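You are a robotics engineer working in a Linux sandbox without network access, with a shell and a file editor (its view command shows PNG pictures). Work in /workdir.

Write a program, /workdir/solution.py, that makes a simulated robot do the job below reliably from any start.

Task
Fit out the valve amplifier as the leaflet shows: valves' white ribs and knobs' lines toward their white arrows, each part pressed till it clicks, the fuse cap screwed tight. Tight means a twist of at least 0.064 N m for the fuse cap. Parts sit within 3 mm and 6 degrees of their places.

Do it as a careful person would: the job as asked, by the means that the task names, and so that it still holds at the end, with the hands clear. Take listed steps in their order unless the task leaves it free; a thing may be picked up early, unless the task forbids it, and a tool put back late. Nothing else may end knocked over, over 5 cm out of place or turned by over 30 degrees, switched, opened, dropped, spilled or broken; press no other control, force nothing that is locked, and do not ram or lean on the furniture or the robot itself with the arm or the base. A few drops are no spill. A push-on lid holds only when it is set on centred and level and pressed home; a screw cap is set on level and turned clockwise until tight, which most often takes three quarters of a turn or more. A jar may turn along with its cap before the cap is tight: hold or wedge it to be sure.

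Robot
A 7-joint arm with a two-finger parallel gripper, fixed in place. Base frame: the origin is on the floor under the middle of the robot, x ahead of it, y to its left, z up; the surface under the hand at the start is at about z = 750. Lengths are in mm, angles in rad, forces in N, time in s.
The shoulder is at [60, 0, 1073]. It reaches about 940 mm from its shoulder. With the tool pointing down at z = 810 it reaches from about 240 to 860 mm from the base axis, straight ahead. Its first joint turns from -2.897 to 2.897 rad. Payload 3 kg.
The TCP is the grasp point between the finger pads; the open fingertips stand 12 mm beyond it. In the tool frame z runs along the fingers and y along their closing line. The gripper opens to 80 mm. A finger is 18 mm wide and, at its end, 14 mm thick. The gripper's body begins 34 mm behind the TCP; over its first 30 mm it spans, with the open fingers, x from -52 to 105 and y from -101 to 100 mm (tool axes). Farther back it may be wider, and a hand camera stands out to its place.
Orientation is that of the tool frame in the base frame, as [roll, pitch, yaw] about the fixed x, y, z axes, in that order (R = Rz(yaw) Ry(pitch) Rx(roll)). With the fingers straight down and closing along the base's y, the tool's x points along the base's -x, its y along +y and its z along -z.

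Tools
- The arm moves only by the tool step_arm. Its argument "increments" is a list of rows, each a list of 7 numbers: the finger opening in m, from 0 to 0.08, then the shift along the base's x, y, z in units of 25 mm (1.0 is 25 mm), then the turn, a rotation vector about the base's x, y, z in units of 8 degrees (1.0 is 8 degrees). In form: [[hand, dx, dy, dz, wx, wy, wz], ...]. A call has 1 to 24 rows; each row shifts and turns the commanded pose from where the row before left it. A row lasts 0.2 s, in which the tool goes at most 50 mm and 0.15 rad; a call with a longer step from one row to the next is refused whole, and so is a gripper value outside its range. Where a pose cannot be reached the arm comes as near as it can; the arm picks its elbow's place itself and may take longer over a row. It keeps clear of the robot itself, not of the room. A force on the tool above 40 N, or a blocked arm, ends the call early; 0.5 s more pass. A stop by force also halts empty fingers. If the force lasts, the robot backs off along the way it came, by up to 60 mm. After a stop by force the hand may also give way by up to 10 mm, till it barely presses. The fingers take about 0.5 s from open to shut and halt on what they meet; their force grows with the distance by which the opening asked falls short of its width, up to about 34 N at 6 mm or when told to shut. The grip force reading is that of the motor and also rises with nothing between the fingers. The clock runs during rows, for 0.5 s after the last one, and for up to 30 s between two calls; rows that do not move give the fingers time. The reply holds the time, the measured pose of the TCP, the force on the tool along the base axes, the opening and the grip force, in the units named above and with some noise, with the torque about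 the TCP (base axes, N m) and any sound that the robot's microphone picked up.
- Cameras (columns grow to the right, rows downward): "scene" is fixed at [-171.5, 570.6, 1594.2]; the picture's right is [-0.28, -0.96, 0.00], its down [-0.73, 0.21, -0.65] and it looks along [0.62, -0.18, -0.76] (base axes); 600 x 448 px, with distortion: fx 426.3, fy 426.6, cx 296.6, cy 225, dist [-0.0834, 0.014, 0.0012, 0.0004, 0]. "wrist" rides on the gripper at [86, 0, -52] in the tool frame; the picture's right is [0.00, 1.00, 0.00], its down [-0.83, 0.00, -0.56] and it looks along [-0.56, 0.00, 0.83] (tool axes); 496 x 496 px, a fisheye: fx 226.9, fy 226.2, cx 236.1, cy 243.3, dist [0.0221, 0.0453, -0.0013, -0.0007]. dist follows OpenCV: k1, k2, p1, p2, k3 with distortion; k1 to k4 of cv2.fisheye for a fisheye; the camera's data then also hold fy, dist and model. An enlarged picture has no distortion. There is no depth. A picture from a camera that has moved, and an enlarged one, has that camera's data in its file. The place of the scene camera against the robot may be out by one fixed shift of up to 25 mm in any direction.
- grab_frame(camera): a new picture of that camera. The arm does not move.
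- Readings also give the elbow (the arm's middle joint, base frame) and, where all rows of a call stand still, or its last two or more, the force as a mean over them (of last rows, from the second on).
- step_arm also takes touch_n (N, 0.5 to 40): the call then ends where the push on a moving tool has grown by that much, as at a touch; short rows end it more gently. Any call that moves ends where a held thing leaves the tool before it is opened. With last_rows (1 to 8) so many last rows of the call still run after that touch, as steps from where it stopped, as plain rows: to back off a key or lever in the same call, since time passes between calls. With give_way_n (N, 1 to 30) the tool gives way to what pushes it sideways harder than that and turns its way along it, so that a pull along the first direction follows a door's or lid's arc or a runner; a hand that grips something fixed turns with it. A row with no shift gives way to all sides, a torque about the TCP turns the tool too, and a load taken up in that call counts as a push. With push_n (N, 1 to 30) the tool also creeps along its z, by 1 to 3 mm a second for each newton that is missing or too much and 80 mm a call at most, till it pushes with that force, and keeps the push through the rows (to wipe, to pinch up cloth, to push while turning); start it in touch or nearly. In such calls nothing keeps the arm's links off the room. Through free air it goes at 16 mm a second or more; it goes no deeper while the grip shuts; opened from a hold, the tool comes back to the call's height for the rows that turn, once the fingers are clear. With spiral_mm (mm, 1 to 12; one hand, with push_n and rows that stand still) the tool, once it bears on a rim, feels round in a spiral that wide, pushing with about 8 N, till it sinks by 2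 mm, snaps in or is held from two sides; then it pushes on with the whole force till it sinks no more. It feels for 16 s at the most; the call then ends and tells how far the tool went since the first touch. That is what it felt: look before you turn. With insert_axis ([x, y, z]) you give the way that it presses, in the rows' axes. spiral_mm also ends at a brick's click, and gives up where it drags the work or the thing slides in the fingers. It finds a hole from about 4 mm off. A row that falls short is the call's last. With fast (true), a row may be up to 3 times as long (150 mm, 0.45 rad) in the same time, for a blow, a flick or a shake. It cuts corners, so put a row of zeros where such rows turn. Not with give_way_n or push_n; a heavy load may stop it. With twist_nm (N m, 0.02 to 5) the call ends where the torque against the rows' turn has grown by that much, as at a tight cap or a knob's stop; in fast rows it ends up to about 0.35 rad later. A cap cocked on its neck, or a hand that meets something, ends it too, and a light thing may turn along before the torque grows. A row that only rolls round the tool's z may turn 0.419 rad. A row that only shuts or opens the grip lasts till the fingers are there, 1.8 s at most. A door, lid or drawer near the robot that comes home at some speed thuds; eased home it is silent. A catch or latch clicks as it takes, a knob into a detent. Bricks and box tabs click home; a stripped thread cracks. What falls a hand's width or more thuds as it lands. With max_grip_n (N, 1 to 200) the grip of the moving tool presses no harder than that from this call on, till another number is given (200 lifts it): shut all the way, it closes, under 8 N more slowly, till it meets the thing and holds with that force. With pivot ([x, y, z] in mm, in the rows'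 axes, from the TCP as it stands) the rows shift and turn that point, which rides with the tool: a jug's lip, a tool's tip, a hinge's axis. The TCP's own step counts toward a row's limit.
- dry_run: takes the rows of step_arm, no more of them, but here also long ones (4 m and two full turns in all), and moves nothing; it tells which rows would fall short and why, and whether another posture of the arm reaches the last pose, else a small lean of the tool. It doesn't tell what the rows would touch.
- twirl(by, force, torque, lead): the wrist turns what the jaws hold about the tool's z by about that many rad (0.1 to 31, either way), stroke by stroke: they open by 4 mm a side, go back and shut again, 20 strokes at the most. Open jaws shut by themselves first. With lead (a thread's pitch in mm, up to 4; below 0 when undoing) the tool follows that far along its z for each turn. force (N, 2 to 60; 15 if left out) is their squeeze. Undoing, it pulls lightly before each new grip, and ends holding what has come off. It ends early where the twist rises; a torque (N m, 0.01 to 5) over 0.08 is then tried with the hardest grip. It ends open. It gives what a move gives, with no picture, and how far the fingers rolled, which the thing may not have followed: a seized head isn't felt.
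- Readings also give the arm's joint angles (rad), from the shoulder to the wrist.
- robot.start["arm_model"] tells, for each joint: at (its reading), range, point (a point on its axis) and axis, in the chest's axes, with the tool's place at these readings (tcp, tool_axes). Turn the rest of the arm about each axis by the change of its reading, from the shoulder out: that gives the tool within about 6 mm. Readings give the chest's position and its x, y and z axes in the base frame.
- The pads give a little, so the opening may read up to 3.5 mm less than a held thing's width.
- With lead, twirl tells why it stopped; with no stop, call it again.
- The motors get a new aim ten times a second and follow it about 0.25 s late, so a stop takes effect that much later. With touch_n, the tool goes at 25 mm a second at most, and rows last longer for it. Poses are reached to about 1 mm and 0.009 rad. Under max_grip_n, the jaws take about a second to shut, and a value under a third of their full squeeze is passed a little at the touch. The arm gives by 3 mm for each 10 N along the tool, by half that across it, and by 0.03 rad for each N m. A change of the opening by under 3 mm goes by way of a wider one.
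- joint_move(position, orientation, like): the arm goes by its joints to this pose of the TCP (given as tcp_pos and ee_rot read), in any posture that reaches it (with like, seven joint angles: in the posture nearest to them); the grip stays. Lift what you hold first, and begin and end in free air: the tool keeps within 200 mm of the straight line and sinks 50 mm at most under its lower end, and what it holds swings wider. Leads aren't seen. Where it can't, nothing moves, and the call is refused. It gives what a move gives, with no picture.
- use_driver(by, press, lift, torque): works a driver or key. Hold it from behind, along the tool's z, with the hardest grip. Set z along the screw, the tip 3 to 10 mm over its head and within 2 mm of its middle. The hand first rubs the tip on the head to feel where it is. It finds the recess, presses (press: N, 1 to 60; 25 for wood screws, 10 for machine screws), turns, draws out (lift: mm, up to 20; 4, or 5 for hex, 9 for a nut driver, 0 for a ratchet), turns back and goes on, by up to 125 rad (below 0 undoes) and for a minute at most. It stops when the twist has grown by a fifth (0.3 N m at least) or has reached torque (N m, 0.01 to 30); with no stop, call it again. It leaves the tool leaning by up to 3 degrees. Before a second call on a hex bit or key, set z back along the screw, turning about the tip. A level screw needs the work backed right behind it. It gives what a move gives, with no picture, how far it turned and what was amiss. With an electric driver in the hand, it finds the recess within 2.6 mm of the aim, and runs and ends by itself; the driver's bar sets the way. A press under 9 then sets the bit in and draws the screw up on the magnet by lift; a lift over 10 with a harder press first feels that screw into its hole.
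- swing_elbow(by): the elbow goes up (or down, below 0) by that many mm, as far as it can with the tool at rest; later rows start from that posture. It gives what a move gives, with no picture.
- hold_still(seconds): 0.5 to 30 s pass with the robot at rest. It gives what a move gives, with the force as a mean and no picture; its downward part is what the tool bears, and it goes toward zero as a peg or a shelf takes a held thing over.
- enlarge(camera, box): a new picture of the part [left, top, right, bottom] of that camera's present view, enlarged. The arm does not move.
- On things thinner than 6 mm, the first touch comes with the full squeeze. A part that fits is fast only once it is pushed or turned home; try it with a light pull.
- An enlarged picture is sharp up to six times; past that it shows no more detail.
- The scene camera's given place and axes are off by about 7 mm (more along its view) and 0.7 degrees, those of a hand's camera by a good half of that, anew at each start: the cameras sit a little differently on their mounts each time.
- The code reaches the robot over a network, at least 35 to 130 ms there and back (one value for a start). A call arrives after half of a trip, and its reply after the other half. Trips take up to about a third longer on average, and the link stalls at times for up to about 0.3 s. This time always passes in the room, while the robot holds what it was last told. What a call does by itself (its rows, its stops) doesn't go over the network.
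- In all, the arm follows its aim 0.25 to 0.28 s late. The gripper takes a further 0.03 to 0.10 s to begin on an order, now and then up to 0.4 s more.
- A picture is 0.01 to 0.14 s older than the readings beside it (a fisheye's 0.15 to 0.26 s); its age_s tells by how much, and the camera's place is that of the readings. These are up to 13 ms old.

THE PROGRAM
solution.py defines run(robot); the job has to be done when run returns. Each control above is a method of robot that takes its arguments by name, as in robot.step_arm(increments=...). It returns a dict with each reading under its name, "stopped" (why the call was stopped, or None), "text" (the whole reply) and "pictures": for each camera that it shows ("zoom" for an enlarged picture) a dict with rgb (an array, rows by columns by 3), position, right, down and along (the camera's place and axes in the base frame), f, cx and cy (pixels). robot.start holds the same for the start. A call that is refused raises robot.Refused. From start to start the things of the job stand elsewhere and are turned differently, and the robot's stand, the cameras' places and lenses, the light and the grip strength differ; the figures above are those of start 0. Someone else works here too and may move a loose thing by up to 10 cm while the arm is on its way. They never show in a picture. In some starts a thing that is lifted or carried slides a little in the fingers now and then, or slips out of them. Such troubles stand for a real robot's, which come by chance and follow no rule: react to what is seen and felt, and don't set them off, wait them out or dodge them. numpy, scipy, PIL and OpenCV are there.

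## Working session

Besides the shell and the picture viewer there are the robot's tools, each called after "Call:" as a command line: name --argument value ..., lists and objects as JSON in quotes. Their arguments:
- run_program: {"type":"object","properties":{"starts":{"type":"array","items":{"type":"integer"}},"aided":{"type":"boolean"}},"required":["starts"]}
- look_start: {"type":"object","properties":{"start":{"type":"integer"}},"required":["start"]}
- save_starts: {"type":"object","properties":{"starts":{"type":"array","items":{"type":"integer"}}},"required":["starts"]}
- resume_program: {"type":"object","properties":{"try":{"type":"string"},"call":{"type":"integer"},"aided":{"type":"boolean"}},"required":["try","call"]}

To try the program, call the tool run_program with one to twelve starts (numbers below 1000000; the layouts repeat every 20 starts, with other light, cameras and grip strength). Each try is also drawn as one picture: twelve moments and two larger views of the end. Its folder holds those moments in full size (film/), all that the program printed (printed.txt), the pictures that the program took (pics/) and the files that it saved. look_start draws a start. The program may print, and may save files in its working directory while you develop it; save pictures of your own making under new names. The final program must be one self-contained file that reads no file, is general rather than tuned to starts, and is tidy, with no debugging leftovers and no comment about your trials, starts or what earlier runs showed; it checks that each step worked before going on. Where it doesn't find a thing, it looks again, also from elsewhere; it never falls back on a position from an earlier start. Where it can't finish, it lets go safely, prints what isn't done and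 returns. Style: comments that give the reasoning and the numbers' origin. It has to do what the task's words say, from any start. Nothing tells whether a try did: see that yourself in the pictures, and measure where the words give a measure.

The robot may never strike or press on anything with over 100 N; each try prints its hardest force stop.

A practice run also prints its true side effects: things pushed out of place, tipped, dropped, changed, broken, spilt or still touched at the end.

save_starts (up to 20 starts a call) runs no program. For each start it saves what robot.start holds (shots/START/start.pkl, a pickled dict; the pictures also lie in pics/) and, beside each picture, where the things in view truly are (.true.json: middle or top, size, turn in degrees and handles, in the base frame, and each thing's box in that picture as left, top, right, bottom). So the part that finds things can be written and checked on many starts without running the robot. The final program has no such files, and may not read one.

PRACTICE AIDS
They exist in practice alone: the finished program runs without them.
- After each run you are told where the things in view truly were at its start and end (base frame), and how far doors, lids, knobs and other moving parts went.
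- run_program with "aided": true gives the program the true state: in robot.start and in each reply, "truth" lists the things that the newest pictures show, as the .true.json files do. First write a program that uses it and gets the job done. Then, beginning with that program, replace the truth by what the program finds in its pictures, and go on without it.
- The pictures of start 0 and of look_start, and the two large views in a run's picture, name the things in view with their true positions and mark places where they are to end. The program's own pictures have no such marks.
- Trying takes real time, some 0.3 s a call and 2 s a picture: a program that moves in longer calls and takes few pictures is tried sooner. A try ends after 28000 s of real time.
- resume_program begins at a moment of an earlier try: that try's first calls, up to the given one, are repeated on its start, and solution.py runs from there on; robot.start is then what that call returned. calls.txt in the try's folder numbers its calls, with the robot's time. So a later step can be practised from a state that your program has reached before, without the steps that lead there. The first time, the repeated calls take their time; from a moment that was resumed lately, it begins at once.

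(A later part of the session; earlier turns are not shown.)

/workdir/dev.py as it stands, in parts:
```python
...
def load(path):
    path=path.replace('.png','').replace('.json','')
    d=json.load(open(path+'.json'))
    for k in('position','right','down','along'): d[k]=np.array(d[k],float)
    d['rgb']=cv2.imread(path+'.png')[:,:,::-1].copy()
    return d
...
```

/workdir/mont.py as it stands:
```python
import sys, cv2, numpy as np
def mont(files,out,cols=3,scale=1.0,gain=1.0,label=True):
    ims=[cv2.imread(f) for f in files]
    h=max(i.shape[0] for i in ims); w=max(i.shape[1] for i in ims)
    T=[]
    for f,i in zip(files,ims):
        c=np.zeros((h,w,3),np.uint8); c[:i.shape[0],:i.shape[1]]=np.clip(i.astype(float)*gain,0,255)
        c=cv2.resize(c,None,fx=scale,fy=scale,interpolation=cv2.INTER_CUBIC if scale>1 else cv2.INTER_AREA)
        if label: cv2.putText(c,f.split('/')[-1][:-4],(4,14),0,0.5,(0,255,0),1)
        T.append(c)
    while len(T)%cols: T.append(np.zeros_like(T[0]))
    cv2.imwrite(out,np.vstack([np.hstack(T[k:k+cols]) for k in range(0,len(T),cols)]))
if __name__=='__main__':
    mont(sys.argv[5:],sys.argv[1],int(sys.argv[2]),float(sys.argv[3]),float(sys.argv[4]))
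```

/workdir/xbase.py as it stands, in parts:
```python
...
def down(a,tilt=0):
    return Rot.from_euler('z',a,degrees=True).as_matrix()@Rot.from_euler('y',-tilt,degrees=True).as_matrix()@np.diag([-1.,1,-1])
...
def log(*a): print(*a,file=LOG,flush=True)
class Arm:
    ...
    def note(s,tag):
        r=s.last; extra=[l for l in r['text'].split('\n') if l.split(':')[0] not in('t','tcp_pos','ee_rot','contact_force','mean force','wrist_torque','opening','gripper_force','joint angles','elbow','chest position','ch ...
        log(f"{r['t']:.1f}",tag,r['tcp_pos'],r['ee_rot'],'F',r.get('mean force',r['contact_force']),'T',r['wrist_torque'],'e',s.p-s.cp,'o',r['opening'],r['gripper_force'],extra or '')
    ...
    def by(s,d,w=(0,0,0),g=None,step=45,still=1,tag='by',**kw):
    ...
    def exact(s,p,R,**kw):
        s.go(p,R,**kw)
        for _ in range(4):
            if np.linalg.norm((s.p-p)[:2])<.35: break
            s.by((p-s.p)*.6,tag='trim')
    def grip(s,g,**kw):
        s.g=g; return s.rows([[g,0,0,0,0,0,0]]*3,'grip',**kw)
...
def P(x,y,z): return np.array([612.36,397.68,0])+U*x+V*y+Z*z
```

```bash
cd /workdir && tail -2 runs/012_start1/calls.txt && cp xbase.py solution.py && cat >> solution.py <<'EOF'
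def cap(robot):
    robot.grab_frame(camera='wrist'); r=robot.hold_still(seconds=.5)
    log([(t['name'],t['centre'],t['yaw'],t['tilt'],t['foot_top_z']) for t in r['truth'] if 'fuse' in t['name']])
def run(robot):
    A=Arm(robot,0.0); t0=time.time()
    S=P(-136,-61,0); cap(robot)
    for k in range(3): A.by([0,0,1],still=2)
    cap(robot)
    A.by([0,0,-3],still=2)
    for k in range(6):
        r=robot.twirl(by=3.14,force=15,torque=0.075,lead=1.0); A.last=r; A.note('twirl'); cap(robot)
    log(time.time()-t0)
EOF
```

```text
371 436.4 s step_arm
372 438.4 s step_arm
```

Call:
resume_program --try "012_start1" --call 372 --aided true

```text
start 1: the program ran to its end; ended at 546 s after 26 calls; force stops 0; side effects: none; picture: runs/013_start1/film.png
truly, at the start (base frame, mm): amplifier chassis middle [612.0, 398.0, 805.0], turned -46.0 degrees; fuse middle [336.0, 419.0, 772.0], turned -45.0 degrees; rectifier valve middle [814.0, 168.0, 807.0], turned -1.0 degrees; output valve middle [756.0, 196.0, 801.0], turned -46.0 degrees; output valve middle [871.0, 139.0, 801.0], turned 9.0 degrees; preamp valve middle [785.0, 110.0, 790.0], turned -56.0 degrees; preamp valve middle [757.0, 53.0, 790.0], turned -11.0 degrees; valve shield middle [728.0, 139.0, 809.0], turned -26.0 degrees; capacitor middle [700.0, 82.0, 798.0], turned -26.0 degrees; valve shield middle [843.0, 82.0, 809.0], turned -26.0 degrees; capacitor middle [814.0, 25.0, 798.0], turned -26.0 degrees; pointer knob middle [282.0, 544.0, 766.0], turned -15.0 degrees; pointer knob middle [313.0, 513.0, 766.0], turned -70.0 degrees; pointer knob middle [344.0, 482.0, 766.0], turned -35.0 degrees; pointer knob middle [376.0, 451.0, 766.0], turned -90.0 degrees; lamp jewel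 middle [254.0, 500.0, 766.0], turned -45.0 degrees
truly, at the end (base frame, mm): amplifier chassis middle [612.0, 398.0, 805.0], turned -46.0 degrees; rectifier valve middle [814.0, 168.0, 807.0], turned -1.0 degrees; output valve middle [756.0, 196.0, 801.0], turned -46.0 degrees; output valve middle [871.0, 139.0, 801.0], turned 9.0 degrees; preamp valve middle [785.0, 110.0, 790.0], turned -56.0 degrees; preamp valve middle [757.0, 53.0, 790.0], turned -11.0 degrees; valve shield middle [728.0, 139.0, 809.0], turned -26.0 degrees; capacitor middle [700.0, 82.0, 798.0], turned -26.0 degrees; valve shield middle [843.0, 82.0, 809.0], turned -26.0 degrees; capacitor middle [814.0, 25.0, 798.0], turned -26.0 degrees; pointer knob middle [282.0, 544.0, 766.0], turned -15.0 degrees; pointer knob middle [313.0, 513.0, 766.0], turned -70.0 degrees; pointer knob middle [544.0, 379.0, 818.0], turned -46.0 degrees; pointer knob middle [376.0, 451.0, 766.0], turned -90.0 degrees; lamp jewel middle [507.0, 419.0, 818.0], turned -25.0 degrees; fuse cap middle [474.0, 453.0, 830.0], turned 50.0 degrees
```

```bash
cd /workdir && cut -c1-420 runs/013_start1/x.txt; cat runs/013_start1/calls.txt | tail -26
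```

```text
[('fuse cap', [474.0, 453.0, 832.0], -139.0, 0, [821.0, 843.0])]
440.9 by [473.9, 453.2, 842.3] [3.141, -0.001, -0.801] F [0.71, -0.42, -0.04] T [-0.01, -0.01, 0.01] e [ 0.  0. -1.] o 22.1 12.1 
442.1 by [473.8, 453.2, 842.3] [3.141, -0.001, -0.801] F [0.4, 0.21, -2.43] T [0.02, -0.01, 0.02] e [-0.1  0.  -2. ] o 22.1 12.4 
443.4 by [473.9, 453.2, 842.3] [3.141, -0.001, -0.801] F [0.46, 0.76, -5.87] T [0.0, -0.04, 0.02] e [ 0.  0. -3.] o 22.1 12.3 
[('fuse cap', [474.0, 453.0, 832.0], -139.0, 0, [821.0, 843.0])]
445.9 by [473.9, 453.2, 842.3] [3.141, -0.001, -0.801] F [-0.5, -0.67, -0.17] T [0.0, -0.03, -0.03] e [0. 0. 0.] o 22.1 11.7 
463.4 twirl [473.7, 453.4, 841.5] [3.14, 0.003, 3.131] F [0.03, -0.11, -0.21] T [-0.01, -0.02, 0.01] e [-0.2  0.2 -0.8] o 35.7 0.2 ['fingers rolled: 3.142', 'strokes: 4']
[('fuse cap', [474.0, 453.0, 831.0], 27.0, 0, [820.0, 842.0])]
476.7 twirl [473.6, 453.4, 841.5] [3.136, 0.005, 2.991] F [0.13, -0.29, 0.09] T [0.03, 0.0, 0.01] e [-0.3  0.2 -0.8] o 35.7 0.1 ['fingers rolled: 0.157', 'strokes: 2', 'stopped: the twist at the wrist rose to the torque asked for']
[('fuse cap', [474.0, 453.0, 831.0], 18.0, 0, [820.0, 842.0])]
494.0 twirl [473.6, 453.5, 841.2] [3.135, -0.002, 1.946] F [-0.19, -0.22, 0.1] T [-0.01, 0.03, 0.03] e [-0.3  0.3 -1.1] o 35.9 0.1 ['fingers rolled: 3.142', 'strokes: 2']
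[('fuse cap', [474.0, 453.0, 831.0], -162.0, 0, [820.0, 842.0])]
518.7 twirl [474.0, 452.8, 840.4] [3.134, -0.002, 2.635] F [0.03, -0.09, -0.13] T [0.05, -0.01, -0.01] e [ 0.1 -0.4 -1.9] o 35.0 0.1 ['fingers rolled: 1.798', 'strokes: 3', 'stopped: the twist at the wrist rose to the torque asked for']
[('fuse cap', [474.0, 453.0, 830.0], 58.0, 0, [819.0, 841.0])]
531.9 twirl [474.0, 452.8, 840.5] [3.135, -0.004, 2.552] F [-0.11, -0.07, -0.06] T [-0.02, 0.03, -0.03] e [ 0.1 -0.4 -1.8] o 35.0 0.1 ['fingers rolled: 0.035', 'strokes: 2', 'stopped: the twist at the wrist rose to the torque asked for']
[('fuse cap', [474.0, 453.0, 830.0], 52.0, 0, [819.0, 841.0])]
544.9 twirl [474.0, 452.7, 840.6] [3.133, -0.003, 2.526] F [-0.1, 0.1, 0.11] T [0.0, 0.02, -0.01] e [ 0.1 -0.5 -1.7] o 34.9 0.0 ['fingers rolled: 0.017', 'strokes: 2', 'stopped: the twist at the wrist rose to the torque asked for']
[('fuse cap', [474.0, 453.0, 830.0], 50.0, 0, [819.0, 841.0])]
89.73595094680786
373 438.6 s grab_frame
374 439.7 s hold_still
375 440.9 s step_arm
376 442.1 s step_arm
377 443.4 s step_arm
378 443.5 s grab_frame
379 444.6 s hold_still
380 445.9 s step_arm
381 463.4 s twirl
382 463.5 s grab_frame
383 464.6 s hold_still
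384 476.7 s twirl
385 476.9 s grab_frame
386 478.0 s hold_still
387 494.0 s twirl
388 494.1 s grab_frame
389 495.3 s hold_still
390 518.7 s twirl
391 518.8 s grab_frame
392 519.9 s hold_still
393 531.9 s twirl
394 532.0 s grab_frame
395 533.1 s hold_still
396 544.9 s twirl
397 545.0 s grab_frame
398 546.1 s hold_still
```

```bash
cd /workdir && cp xbase.py solution.py && cat >> solution.py <<'EOF'
def cap(robot):
    robot.grab_frame(camera='wrist'); r=robot.hold_still(seconds=.5)
    log([(t['name'],t['centre'],t['yaw'],t['tilt'],t['foot_top_z']) for t in r['truth'] if 'fuse' in t['name']])
def run(robot):
    A=Arm(robot,0.036); t0=time.time()
    S=P(-136,-61,0)
    t1=time.time(); r=robot.dry_run(increments=[[.036,0,0,0,0,0,0]]); log(list(r.keys()),time.time()-t1)
    t1=time.time(); log([robot.hold_still(seconds=s)['wrist_torque'] for s in (.5,.5,.5,.5,5,5,5,5,5,5)],time.time()-t1)
    A.exact(S+Z*840.5,down(H+90)); A.grip(0,max_grip_n=15)
    A.by([0,0,0],w=[0,0,-np.radians(90)],twist_nm=0.1,still=2); A.grip(.036); A.exact(S+Z*840.5,down(H+90)); A.grip(0,max_grip_n=15)
    cap(robot)
    A.by([0,0,0],w=[0,0,-np.radians(20)],twist_nm=0.1,still=2); tot=110
    for k in range(22):
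        A.by([0,0,0],w=[0,0,-np.radians(3)],still=1); tot+=3
        rs=[robot.hold_still(seconds=.5) for _ in range(5)]
        log('tot',tot,'tz',round(np.mean([r['wrist_torque'][2] for r in rs]),3),[r['text'] for r in rs if 'heard' in r['text']])
        if k%4==3: cap(robot)
    log(time.time()-t0)
EOF
```

```text
(no output)
```

Call:
resume_program --try "013_start1" --call 389 --aided true

```text
start 1: the program ran to its end; ended at 711 s after 169 calls; force stops 0; side effects: amp fuse cap is still touched; picture: runs/014_start1/film.png
truly, at the start (base frame, mm): amplifier chassis middle [612.0, 398.0, 805.0], turned -46.0 degrees; fuse middle [336.0, 419.0, 772.0], turned -45.0 degrees; rectifier valve middle [814.0, 168.0, 807.0], turned -1.0 degrees; output valve middle [756.0, 196.0, 801.0], turned -46.0 degrees; output valve middle [871.0, 139.0, 801.0], turned 9.0 degrees; preamp valve middle [785.0, 110.0, 790.0], turned -56.0 degrees; preamp valve middle [757.0, 53.0, 790.0], turned -11.0 degrees; valve shield middle [728.0, 139.0, 809.0], turned -26.0 degrees; capacitor middle [700.0, 82.0, 798.0], turned -26.0 degrees; valve shield middle [843.0, 82.0, 809.0], turned -26.0 degrees; capacitor middle [814.0, 25.0, 798.0], turned -26.0 degrees; pointer knob middle [282.0, 544.0, 766.0], turned -15.0 degrees; pointer knob middle [313.0, 513.0, 766.0], turned -70.0 degrees; pointer knob middle [344.0, 482.0, 766.0], turned -35.0 degrees; pointer knob middle [376.0, 451.0, 766.0], turned -90.0 degrees; lamp jewel middle [254.0, 500.0, 766.0], turned -45.0 degrees
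truly, at the end (base frame, mm): amplifier chassis middle [612.0, 398.0, 805.0], turned -46.0 degrees; rectifier valve middle [814.0, 168.0, 807.0], turned -1.0 degrees; output valve middle [756.0, 196.0, 801.0], turned -46.0 degrees; output valve middle [871.0, 139.0, 801.0], turned 9.0 degrees; preamp valve middle [785.0, 110.0, 790.0], turned -56.0 degrees; preamp valve middle [757.0, 53.0, 790.0], turned -11.0 degrees; valve shield middle [728.0, 139.0, 809.0], turned -26.0 degrees; capacitor middle [700.0, 82.0, 798.0], turned -26.0 degrees; valve shield middle [843.0, 82.0, 809.0], turned -26.0 degrees; capacitor middle [814.0, 25.0, 798.0], turned -26.0 degrees; pointer knob middle [282.0, 544.0, 766.0], turned -15.0 degrees; pointer knob middle [313.0, 513.0, 766.0], turned -70.0 degrees; pointer knob middle [544.0, 380.0, 818.0], turned -46.0 degrees; pointer knob middle [376.0, 451.0, 766.0], turned -90.0 degrees; lamp jewel middle [507.0, 419.0, 818.0], turned -25.0 degrees; fuse cap middle [474.0, 453.0, 830.0], turned 112.0 degrees
```

```bash
cd /workdir && cut -c1-330 runs/014_start1/x.txt | grep -v "^[0-9.]* \(trim\|go\)"
```

```text
['stopped', 'text', 'every row is in reach', 'truth', 'pictures'] 0.15112900733947754
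[[-0.01, -0.02, 0.02], [0.0, -0.03, 0.06], [0.02, 0.02, -0.01], [-0.04, 0.0, -0.01], [0.01, 0.0, 0.01], [0.02, 0.02, 0.01], [0.0, 0.04, -0.01], [-0.02, -0.02, -0.01], [0.02, 0.0, -0.01], [0.01, -0.01, -0.02]] 16.211044311523438
543.5 grip [473.7, 453.6, 840.4] [3.136, -0.003, 1.175] F [0.21, -0.13, 0.23] T [0.03, -0.05, 0.02] e [-1.32  0.11  0.14] o 21.7 12.9 
544.4 by [473.7, 453.6, 840.4] [3.136, -0.003, 1.175] F [0.8, -0.3, -1.0] T [-0.01, 0.01, 0.01] e [-1.32  0.11  0.14] o 21.7 13.0 ['out of reach, approached as far as the arm can: row 1 (row 1: joint 7 at its end (1 is at the shoulder); short by 0.0 mm and 0.14 rad)']
545.8 grip [473.7, 453.6, 840.4] [3.136, -0.003, 1.175] F [-0.04, -0.07, -0.05] T [-0.03, -0.04, -0.04] e [-1.32  0.11  0.14] o 35.7 0.1 
554.3 grip [474.2, 453.0, 839.9] [3.136, 0.0, 2.742] F [-0.8, -1.68, 0.24] T [0.0, 0.0, -0.01] e [-1.76  0.01  0.  ] o 22.0 12.5 
[('fuse cap', [474.0, 453.0, 831.0], -162.0, 0, [820.0, 842.0])]
558.0 by [474.1, 452.8, 839.8] [3.137, -0.002, 2.391] F [-0.44, -0.24, -0.38] T [-0.04, -0.04, -0.05] e [-1.86 -0.19 -0.1 ] o 22.0 12.3 
559.0 by [474.1, 452.8, 839.8] [3.138, -0.002, 2.339] F [-3.5, -1.3, -1.7] T [0.04, -0.01, 0.01] e [-1.86 -0.19 -0.1 ] o 22.0 12.7 
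tot 113 tz 0.014 []
565.8 by [474.1, 452.7, 839.8] [3.138, -0.004, 2.29] F [-3.2, -0.3, -2.5] T [0.06, -0.03, -0.01] e [-1.86 -0.29 -0.1 ] o 22.0 12.5 
tot 116 tz 0.008 []
572.4 by [474.1, 452.7, 839.8] [3.14, -0.001, 2.239] F [-4.2, -2.8, -2.0] T [0.04, -0.08, 0.0] e [-1.86 -0.29 -0.1 ] o 22.0 12.4 
tot 119 tz 0.012 []
579.0 by [474.1, 452.7, 839.8] [3.14, -0.002, 2.189] F [-3.8, -3.9, -1.2] T [0.07, -0.03, 0.0] e [-1.86 -0.29 -0.1 ] o 22.0 12.4 
tot 122 tz 0.014 []
[('fuse cap', [474.0, 453.0, 831.0], 167.0, 0, [819.0, 842.0])]
586.9 by [474.1, 452.7, 839.8] [3.141, -0.002, 2.133] F [-5.1, -4.6, -2.5] T [0.02, -0.08, 0.03] e [-1.86 -0.29 -0.1 ] o 22.0 12.4 
tot 125 tz -0.008 []
593.5 by [474.1, 452.7, 839.8] [-3.141, -0.005, 2.084] F [-4.4, -3.6, -2.2] T [-0.02, -0.03, -0.03] e [-1.86 -0.29 -0.1 ] o 22.0 13.0 
tot 128 tz -0.01 []
600.1 by [474.1, 452.7, 839.8] [-3.14, -0.004, 2.03] F [-3.8, -3.9, -1.5] T [0.02, -0.1, 0.01] e [-1.86 -0.29 -0.1 ] o 22.0 12.4 
tot 131 tz -0.008 []
606.8 by [474.0, 452.7, 839.8] [-3.14, -0.002, 1.978] F [-1.5, -2.3, -1.9] T [-0.02, -0.1, 0.0] e [-1.96 -0.29 -0.1 ] o 22.0 12.8 
tot 134 tz -0.004 []
[('fuse cap', [474.0, 453.0, 830.0], 154.0, 0, [819.0, 841.0])]
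614.7 by [474.0, 452.7, 839.8] [-3.14, -0.002, 1.923] F [-3.8, -4.0, -2.2] T [0.04, -0.05, 0.05] e [-1.96 -0.29 -0.1 ] o 22.0 12.3 
tot 137 tz 0.006 []
621.4 by [474.0, 452.7, 839.9] [3.14, -0.002, 1.873] F [-5.0, -3.3, -1.4] T [0.04, -0.08, 0.0] e [-1.96 -0.29  0.  ] o 22.0 12.4 
tot 140 tz 0.014 []
628.0 by [474.0, 452.8, 839.9] [3.141, -0.002, 1.819] F [-4.8, -3.6, -0.7] T [0.04, -0.04, -0.01] e [-1.96 -0.19  0.  ] o 22.0 13.1 
tot 143 tz -0.014 []
634.7 by [474.0, 452.8, 839.9] [3.14, -0.003, 1.768] F [-5.8, -4.2, 0.1] T [0.02, -0.05, 0.02] e [-1.96 -0.19  0.  ] o 22.0 12.4 
tot 146 tz 0.016 []
[('fuse cap', [474.0, 453.0, 830.0], 142.0, 0, [819.0, 841.0])]
642.6 by [473.9, 452.8, 839.9] [3.141, -0.003, 1.714] F [-5.5, -3.8, -0.3] T [0.04, -0.04, 0.0] e [-2.06 -0.19  0.  ] o 22.0 12.4 
tot 149 tz -0.002 []
649.2 by [473.9, 452.8, 839.9] [3.142, -0.002, 1.66] F [-5.9, -4.3, 0.2] T [0.05, 0.04, 0.02] e [-2.06 -0.19  0.  ] o 22.0 12.8 
tot 152 tz 0.006 []
655.9 by [473.9, 452.8, 839.9] [-3.141, -0.009, 1.607] F [-5.5, -3.9, -0.4] T [0.01, -0.01, 0.01] e [-2.06 -0.19  0.  ] o 22.0 11.9 
tot 155 tz -0.002 []
662.5 by [473.9, 452.8, 839.9] [3.141, -0.007, 1.559] F [-5.1, -4.6, -0.5] T [0.01, -0.02, 0.01] e [-2.06 -0.19  0.  ] o 22.0 12.5 
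tot 158 tz 0.004 []
[('fuse cap', [474.0, 453.0, 830.0], 130.0, 0, [819.0, 841.0])]
670.6 by [473.9, 452.9, 839.9] [3.141, -0.007, 1.504] F [-4.7, -1.4, 0.0] T [0.01, 0.02, 0.01] e [-2.06 -0.09  0.  ] o 22.0 12.4 
tot 161 tz -0.02 []
677.3 by [473.9, 452.9, 839.9] [3.138, -0.005, 1.449] F [-4.4, -3.1, -2.5] T [0.04, 0.03, 0.01] e [-2.06 -0.09  0.  ] o 22.0 11.7 
tot 164 tz 0.01 []
683.9 by [473.8, 452.9, 839.9] [3.138, -0.004, 1.4] F [-4.7, -1.3, 0.1] T [-0.03, -0.01, 0.04] e [-2.16 -0.09  0.  ] o 22.0 12.7 
tot 167 tz 0.004 []
690.5 by [473.8, 452.9, 839.9] [3.14, -0.003, 1.346] F [-6.4, -4.0, 0.3] T [0.02, -0.02, -0.03] e [-2.16 -0.09  0.  ] o 22.0 12.7 
tot 170 tz -0.01 []
[('fuse cap', [474.0, 453.0, 830.0], 118.0, 0, [819.0, 841.0])]
698.4 by [473.8, 452.9, 839.9] [3.14, -0.001, 1.291] F [-5.2, -0.5, -3.2] T [-0.03, 0.0, 0.01] e [-2.16 -0.09  0.  ] o 22.0 12.5 
tot 173 tz 0.0 []
705.1 by [473.8, 453.0, 839.9] [3.14, -0.002, 1.243] F [-4.1, -0.2, -0.5] T [-0.02, 0.06, -0.03] e [-2.16  0.01  0.  ] o 22.0 13.3 
tot 176 tz 0.002 []
253.9214153289795
```

```bash
cd /workdir && tail -1 runs/014_start1/calls.txt; cp xbase.py solution.py && cat >> solution.py <<'EOF'
def cap(robot):
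    robot.grab_frame(camera='wrist'); r=robot.hold_still(seconds=.5)
    log([(t['name'],t['centre'],t['yaw'],t['tilt'],t['foot_top_z']) for t in r['truth'] if 'fuse' in t['name']])
def run(robot):
    A=Arm(robot,0.036); t0=time.time()
    S=P(-136,-61,0)
    A.grip(.036); A.by([0,0,0],w=[0,0,np.radians(200)])
    A.exact(S+Z*840,down(H+90)); A.grip(0,max_grip_n=15)
    A.by([0,0,0],w=[0,0,-np.radians(25)],twist_nm=0.1,still=2); tot=25; cap(robot)
    for k in range(24):
        A.by([0,0,0],w=[0,0,-np.radians(3)],still=1); tot+=3
        rs=[robot.hold_still(seconds=.5) for _ in range(4)]
        log('tot',tot,'tz',round(np.mean([r['wrist_torque'][2] for r in rs]),3),[r['text'] for r in rs if 'heard' in r['text']])
        if k%3==2: cap(robot)
    log(time.time()-t0)
EOF
```

```text
558 710.6 s hold_still
```

Call:
resume_program --try "014_start1" --call 558 --aided true

```text
start 1: the program ran to its end; ended at 875 s after 148 calls; force stops 0; side effects: amp fuse cap is still touched; picture: runs/015_start1/film.png
truly, at the start (base frame, mm): amplifier chassis middle [612.0, 398.0, 805.0], turned -46.0 degrees; fuse middle [336.0, 419.0, 772.0], turned -45.0 degrees; rectifier valve middle [814.0, 168.0, 807.0], turned -1.0 degrees; output valve middle [756.0, 196.0, 801.0], turned -46.0 degrees; output valve middle [871.0, 139.0, 801.0], turned 9.0 degrees; preamp valve middle [785.0, 110.0, 790.0], turned -56.0 degrees; preamp valve middle [757.0, 53.0, 790.0], turned -11.0 degrees; valve shield middle [728.0, 139.0, 809.0], turned -26.0 degrees; capacitor middle [700.0, 82.0, 798.0], turned -26.0 degrees; valve shield middle [843.0, 82.0, 809.0], turned -26.0 degrees; capacitor middle [814.0, 25.0, 798.0], turned -26.0 degrees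; pointer knob middle [282.0, 544.0, 766.0], turned -15.0 degrees; pointer knob middle [313.0, 513.0, 766.0], turned -70.0 degrees; pointer knob middle [344.0, 482.0, 766.0], turned -35.0 degrees; pointer knob middle [376.0, 451.0, 766.0], turned -90.0 degrees; lamp jewel middle [254.0, 500.0, 766.0], turned -45.0 degrees
truly, at the end (base frame, mm): amplifier chassis middle [612.0, 398.0, 805.0], turned -46.0 degrees; rectifier valve middle [814.0, 168.0, 807.0], turned -1.0 degrees; output valve middle [756.0, 196.0, 801.0], turned -46.0 degrees; preamp valve middle [757.0, 53.0, 790.0], turned -11.0 degrees; capacitor middle [700.0, 82.0, 798.0], turned -26.0 degrees; capacitor middle [814.0, 25.0, 798.0], turned -26.0 degrees; pointer knob middle [282.0, 544.0, 766.0], turned -15.0 degrees; pointer knob middle [313.0, 513.0, 766.0], turned -70.0 degrees; pointer knob middle [545.0, 380.0, 818.0], turned -46.0 degrees; pointer knob middle [376.0, 451.0, 766.0], turned -90.0 degrees; lamp jewel middle [507.0, 419.0, 818.0], turned -25.0 degrees; fuse cap middle [474.0, 453.0, 830.0], turned 45.0 degrees; knob board middle [310.0, 479.0, 759.0], turned -45.0 degrees; leaflet middle [358.0, 698.0, 883.0], turned -39.0 degrees; headphones middle [855.0, 601.0, 783.0], turned -45.0 degrees; microphone lead middle [657.0, 788.0, 762.0]
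```

```bash
cd /workdir && cut -c1-330 runs/015_start1/x.txt | grep  "^tot\|^\[\|heard\|stopp\|^[0-9.]*$"
```

```text
[('fuse cap', [474.0, 453.0, 830.0], 87.0, 0, [819.0, 841.0])]
tot 28 tz -0.02 []
tot 31 tz -0.02 []
tot 34 tz -0.01 []
[('fuse cap', [474.0, 453.0, 830.0], 78.0, 0, [819.0, 841.0])]
tot 37 tz -0.028 []
tot 40 tz 0.023 []
tot 43 tz -0.01 []
[('fuse cap', [474.0, 453.0, 830.0], 69.0, 0, [819.0, 841.0])]
tot 46 tz -0.012 []
tot 49 tz 0.022 []
tot 52 tz 0.022 []
[('fuse cap', [474.0, 453.0, 830.0], 60.0, 0, [819.0, 841.0])]
tot 55 tz 0.03 []
tot 58 tz 0.03 []
tot 61 tz 0.032 []
[('fuse cap', [474.0, 453.0, 830.0], 51.0, 0, [819.0, 841.0])]
tot 64 tz 0.068 []
tot 67 tz 0.06 []
tot 70 tz -0.03 []
[('fuse cap', [474.0, 453.0, 830.0], 48.0, 0, [819.0, 841.0])]
tot 73 tz 0.01 []
tot 76 tz -0.015 []
tot 79 tz -0.002 []
[('fuse cap', [474.0, 453.0, 830.0], 45.0, 0, [819.0, 841.0])]
tot 82 tz 0.085 []
tot 85 tz 0.122 []
tot 88 tz 0.095 []
[('fuse cap', [474.0, 453.0, 830.0], 45.0, 0, [819.0, 841.0])]
tot 91 tz 0.105 []
tot 94 tz 0.1 []
tot 97 tz -0.018 []
[('fuse cap', [474.0, 453.0, 830.0], 45.0, 0, [819.0, 841.0])]
316.16518115997314
```

```bash
cd /workdir && tail -1 runs/015_start1/calls.txt; cp xbase.py solution.py && cat >> solution.py <<'EOF'
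def cap(robot):
    robot.grab_frame(camera='wrist'); r=robot.hold_still(seconds=.5)
    log([(t['name'],t['centre'],t['yaw'],t['tilt'],t['foot_top_z']) for t in r['truth'] if 'fuse' in t['name']])
def run(robot):
    A=Arm(robot,0.036); t0=time.time()
    S=P(-136,-61,0)
    A.grip(.036)
    A.exact(S+Z*840,down(H+90)); A.grip(0,max_grip_n=200)
    tot=0; cap(robot)
    for k in range(15):
        A.by([0,0,0],w=[0,0,-np.radians(3)],still=1); tot+=3
        rs=[robot.hold_still(seconds=.5) for _ in range(3)]
        log('tot',tot,'tz',[r['wrist_torque'][2] for r in [A.last]+rs],[r['text'] for r in rs if 'heard' in r['text']])
        if k%3==2: cap(robot)
    log(time.time()-t0)
EOF
```

```text
706 874.9 s hold_still
```

Call:
resume_program --try "015_start1" --call 706 --aided true

```text
start 1: the program ran to its end; ended at 960 s after 79 calls; force stops 0; side effects: amp fuse cap is still touched; picture: runs/016_start1/film.png
truly, at the start (base frame, mm): amplifier chassis middle [612.0, 398.0, 805.0], turned -46.0 degrees; fuse middle [336.0, 419.0, 772.0], turned -45.0 degrees; rectifier valve middle [814.0, 168.0, 807.0], turned -1.0 degrees; output valve middle [756.0, 196.0, 801.0], turned -46.0 degrees; output valve middle [871.0, 139.0, 801.0], turned 9.0 degrees; preamp valve middle [785.0, 110.0, 790.0], turned -56.0 degrees; preamp valve middle [757.0, 53.0, 790.0], turned -11.0 degrees; valve shield middle [728.0, 139.0, 809.0], turned -26.0 degrees; capacitor middle [700.0, 82.0, 798.0], turned -26.0 degrees; valve shield middle [843.0, 82.0, 809.0], turned -26.0 degrees; capacitor middle [814.0, 25.0, 798.0], turned -26.0 degrees; pointer knob middle [282.0, 544.0, 766.0], turned -15.0 degrees; pointer knob middle [313.0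, 513.0, 766.0], turned -70.0 degrees; pointer knob middle [344.0, 482.0, 766.0], turned -35.0 degrees; pointer knob middle [376.0, 451.0, 766.0], turned -90.0 degrees; lamp jewel middle [254.0, 500.0, 766.0], turned -45.0 degrees
truly, at the end (base frame, mm): amplifier chassis middle [612.0, 398.0, 805.0], turned -46.0 degrees; preamp valve middle [757.0, 53.0, 790.0], turned -11.0 degrees; capacitor middle [814.0, 25.0, 798.0], turned -26.0 degrees; pointer knob middle [282.0, 544.0, 766.0], turned -15.0 degrees; pointer knob middle [313.0, 513.0, 766.0], turned -70.0 degrees; pointer knob middle [545.0, 380.0, 818.0], turned -46.0 degrees; pointer knob middle [376.0, 451.0, 766.0], turned -90.0 degrees; lamp jewel middle [507.0, 419.0, 818.0], turned -25.0 degrees; fuse cap middle [474.0, 454.0, 830.0], turned 45.0 degrees; knob board middle [310.0, 479.0, 759.0], turned -45.0 degrees; leaflet middle [358.0, 698.0, 883.0], turned -39.0 degrees; headphone lead middle [635.0, 658.0, 760.0]; headphones middle [855.0, 601.0, 783.0], turned -45.0 degrees; microphone lead middle [657.0, 788.0, 762.0]
```

```bash
cd /workdir && cut -c1-330 runs/016_start1/x.txt | grep  "^tot\|^\[\|heard\|stopp\|^[0-9.]*$\|grip"
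```

```text
877.1 grip [474.2, 452.8, 840.2] [3.136, -0.002, -2.497] F [0.13, 0.36, -0.44] T [0.0, 0.0, 0.04] e [-0.3 -1.1 -0.2] o 36.2 0.0 
886.1 grip [473.8, 453.5, 839.8] [-3.138, -0.007, -0.806] F [-0.73, -0.36, 0.16] T [-0.04, 0.0, -0.01] e [-0.8  -0.11  0.16] o 21.5 44.1 
[('fuse cap', [474.0, 453.0, 830.0], 45.0, 0, [819.0, 841.0])]
tot 3 tz [0.36, 0.15, 0.04, 0.02] []
tot 6 tz [0.22, 0.19, 0.02, 0.03] []
tot 9 tz [0.46, 0.33, 0.33, 0.35] []
[('fuse cap', [474.0, 453.0, 830.0], 45.0, 0, [819.0, 841.0])]
tot 12 tz [0.4, 0.31, 0.3, 0.25] []
tot 15 tz [0.42, 0.36, 0.15, 0.16] []
tot 18 tz [0.45, 0.4, 0.28, 0.36] []
[('fuse cap', [474.0, 453.0, 830.0], 45.0, 0, [819.0, 841.0])]
tot 21 tz [0.4, 0.2, 0.07, 0.05] []
tot 24 tz [0.34, 0.26, 0.22, 0.18] []
tot 27 tz [0.28, 0.26, 0.29, 0.23] []
[('fuse cap', [474.0, 453.0, 830.0], 45.0, 0, [819.0, 841.0])]
tot 30 tz [0.15, 0.05, 0.02, -0.06] []
tot 33 tz [0.23, 0.23, 0.22, 0.17] []
tot 36 tz [0.29, 0.18, 0.16, 0.22] []
[('fuse cap', [474.0, 454.0, 830.0], 45.0, 0, [819.0, 841.0])]
tot 39 tz [0.35, 0.25, 0.13, 0.2] []
tot 42 tz [0.4, 0.23, 0.18, 0.14] []
tot 45 tz [0.43, 0.47, 0.44, 0.39] []
[('fuse cap', [474.0, 454.0, 830.0], 45.0, 0, [819.0, 841.0])]
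147.88703513145447
```

```bash
cd /workdir && python3 - <<'EOF'
import pickle, json, numpy as np
np.set_printoptions(precision=1,suppress=True,linewidth=200)
for s in range(20):
    d=pickle.load(open(f'shots/{s}/start.pkl','rb'))
    T=[]
    for c in('scene','wrist'):
        T+=json.load(open(f'shots/{s}/pics/000_{c}.true.json'))['things']
    lf=[t for t in T if t['name']=='leaflet']
    am=d['arm_model']
    if s==0: print(am, list(d['pictures']['wrist'].keys()), {k:v for k,v in d['pictures']['wrist'].items() if k!='rgb'})
    print(s,d['tcp_pos'],np.round(d['ee_rot'],2),d['chest position'],[ (t['size'],t['foot_top_z'],t['tilt']) for t in lf[:1]],[t['foot_top_z'] for t in T if 'chassis' in t['name']][:1])
EOF
python3 mont.py /tmp/m.png 4 0.65 1.0 shots/{2,7,12,15}/pics/000_scene.png shots/{3,9,16,19}/pics/000_scene.png; python3 mont.py /tmp/m2.png 4 0.7 1.0 shots/{2,7,12,15,3,9,16,19}/pics/000_wrist.png
```

```text
{'at': [0.41713, -0.12113, 0.00367, 2.30174, 0.00052, 0.96098, 0.4201], 'range': [[-2.86234, 2.86234], [-1.72788, 1.72788], [-2.86234, 2.86234], [0.10472, 3.03687], [-2.86234, 2.86234], [-0.57596, 3.12414], [-3.64774, 2.07694]], 'point': [[60.0, 0.0, 0.0], [60.0, 0.0, 0.0], [25.1, -15.5, 313.7], [99.9, 18.0, 323.7], [430.3, 165.8, 171.4], [430.3, 165.8, 171.4], [510.7, 201.7, 64.4]], 'axis': [[0.0, 0.0, 1.0], [-0.4052, 0.9142, 0.0], [-0.1104, -0.0489, 0.9927], [-0.4085, 0.9128, -0.0004], [0.7483, 0.3346, -0.5727], [-0.4082, 0.9129, -0.0001], [0.0, -0.0001, -1.0]], 'slides': [False, False, False, False, False, False, False], 'tcp': [510.7, 201.7, -35.6], 'tool_axes': [[-1.0, -0.0004, 0.0], [-0.0004, 1.0, -0.0001], [0.0, -0.0001, -1.0]]} ['position', 'right', 'down', 'along', 'f', 'cx', 'cy', 'fy', 'dist', 'model', 'age_s', 'rgb'] {'position': array([ 424.3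,  201.6, 1088.7]), 'right': array([-0.,  1., -0.]), 'down': array([0.8, 0. , 0.6]), 'along': array([ 0.6,  0. , -0.8]), 'f': 226.9, 'cx': 236.1, 'cy': 243.3, 'fy': 226.2, 'dist': array([ 0.,  0., -0., -0.]), 'model': 'fisheye', 'age_s': 0.227}
0 [510.6, 201.9, 1037.4] [3.1 0.  3.1] [-0.1, 0.1, 1073.0] [] [[750.0, 860.0]]
1 [519.8, -139.2, 1123.7] [ 3.1  0.  -3.1] [-0.1, 0.1, 1073.0] [] [[750.0, 860.0]]
2 [430.1, -97.1, 1121.9] [-3.1  0.  -3.1] [-0.0, 0.3, 1072.8] [] [[750.0, 860.0]]
3 [172.7, 445.4, 1028.3] [-3.1  0.   3.1] [0.1, 0.1, 1073.0] [] [[750.0, 860.0]]
4 [492.6, 56.7, 1068.2] [-3.1  0.  -3.1] [0.1, 0.0, 1073.0] [] [[750.0, 860.0]]
5 [414.2, 252.9, 1032.8] [-3.1  0.  -3.1] [-0.1, 0.2, 1072.9] [] [[750.0, 860.0]]
6 [216.8, 482.6, 1105.7] [ 3.1  0.  -3.1] [-0.2, 0.0, 1072.8] [] [[750.0, 860.0]]
7 [193.4, 435.8, 1016.5] [ 3.1  0.  -3.1] [-0.0, 0.1, 1072.9] [] [[750.0, 860.0]]
8 [396.3, -95.7, 1066.8] [-3.1  0.  -3.1] [-0.1, 0.0, 1073.1] [] [[750.0, 860.0]]
9 [198.9, 396.8, 1103.2] [-3.1  0.   3.1] [0.0, -0.1, 1073.1] [] [[750.0, 860.0]]
10 [472.6, 109.2, 1029.3] [-3.1  0.  -3.1] [-0.1, 0.1, 1073.0] [] [[750.0, 860.0]]
11 [170.4, 433.9, 1094.9] [3.1 0.  3.1] [0.0, 0.0, 1072.9] [] [[750.0, 860.0]]
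12 [393.7, 116.8, 1107.0] [-3.1  0.  -3.1] [0.0, -0.1, 1073.0] [] [[750.0, 860.0]]
13 [428.5, 6.7, 1106.9] [-3.1  0.  -3.1] [0.1, -0.1, 1073.0] [] [[750.0, 860.0]]
14 [146.8, 432.0, 1085.9] [ 3.1  0.  -3.1] [-0.1, 0.2, 1073.0] [] [[750.0, 860.0]]
15 [190.3, 497.1, 1060.2] [ 3.1  0.  -3.1] [-0.1, -0.2, 1073.1] [] [[750.0, 860.0]]
16 [440.8, 164.1, 1016.2] [ 3.1  0.  -3.1] [0.0, 0.0, 1072.8] [] [[750.0, 860.0]]
17 [506.5, -19.4, 1066.6] [3.1 0.  3.1] [-0.0, -0.0, 1073.0] [] [[750.0, 860.0]]
18 [327.1, 358.2, 1112.6] [ 3.1  0.  -3.1] [-0.1, 0.0, 1073.1] [] [[750.0, 860.0]]
19 [387.4, 280.4, 1087.8] [-3.1  0.   3.1] [0.1, 0.0, 1072.9] [] [[750.0, 860.0]]
```

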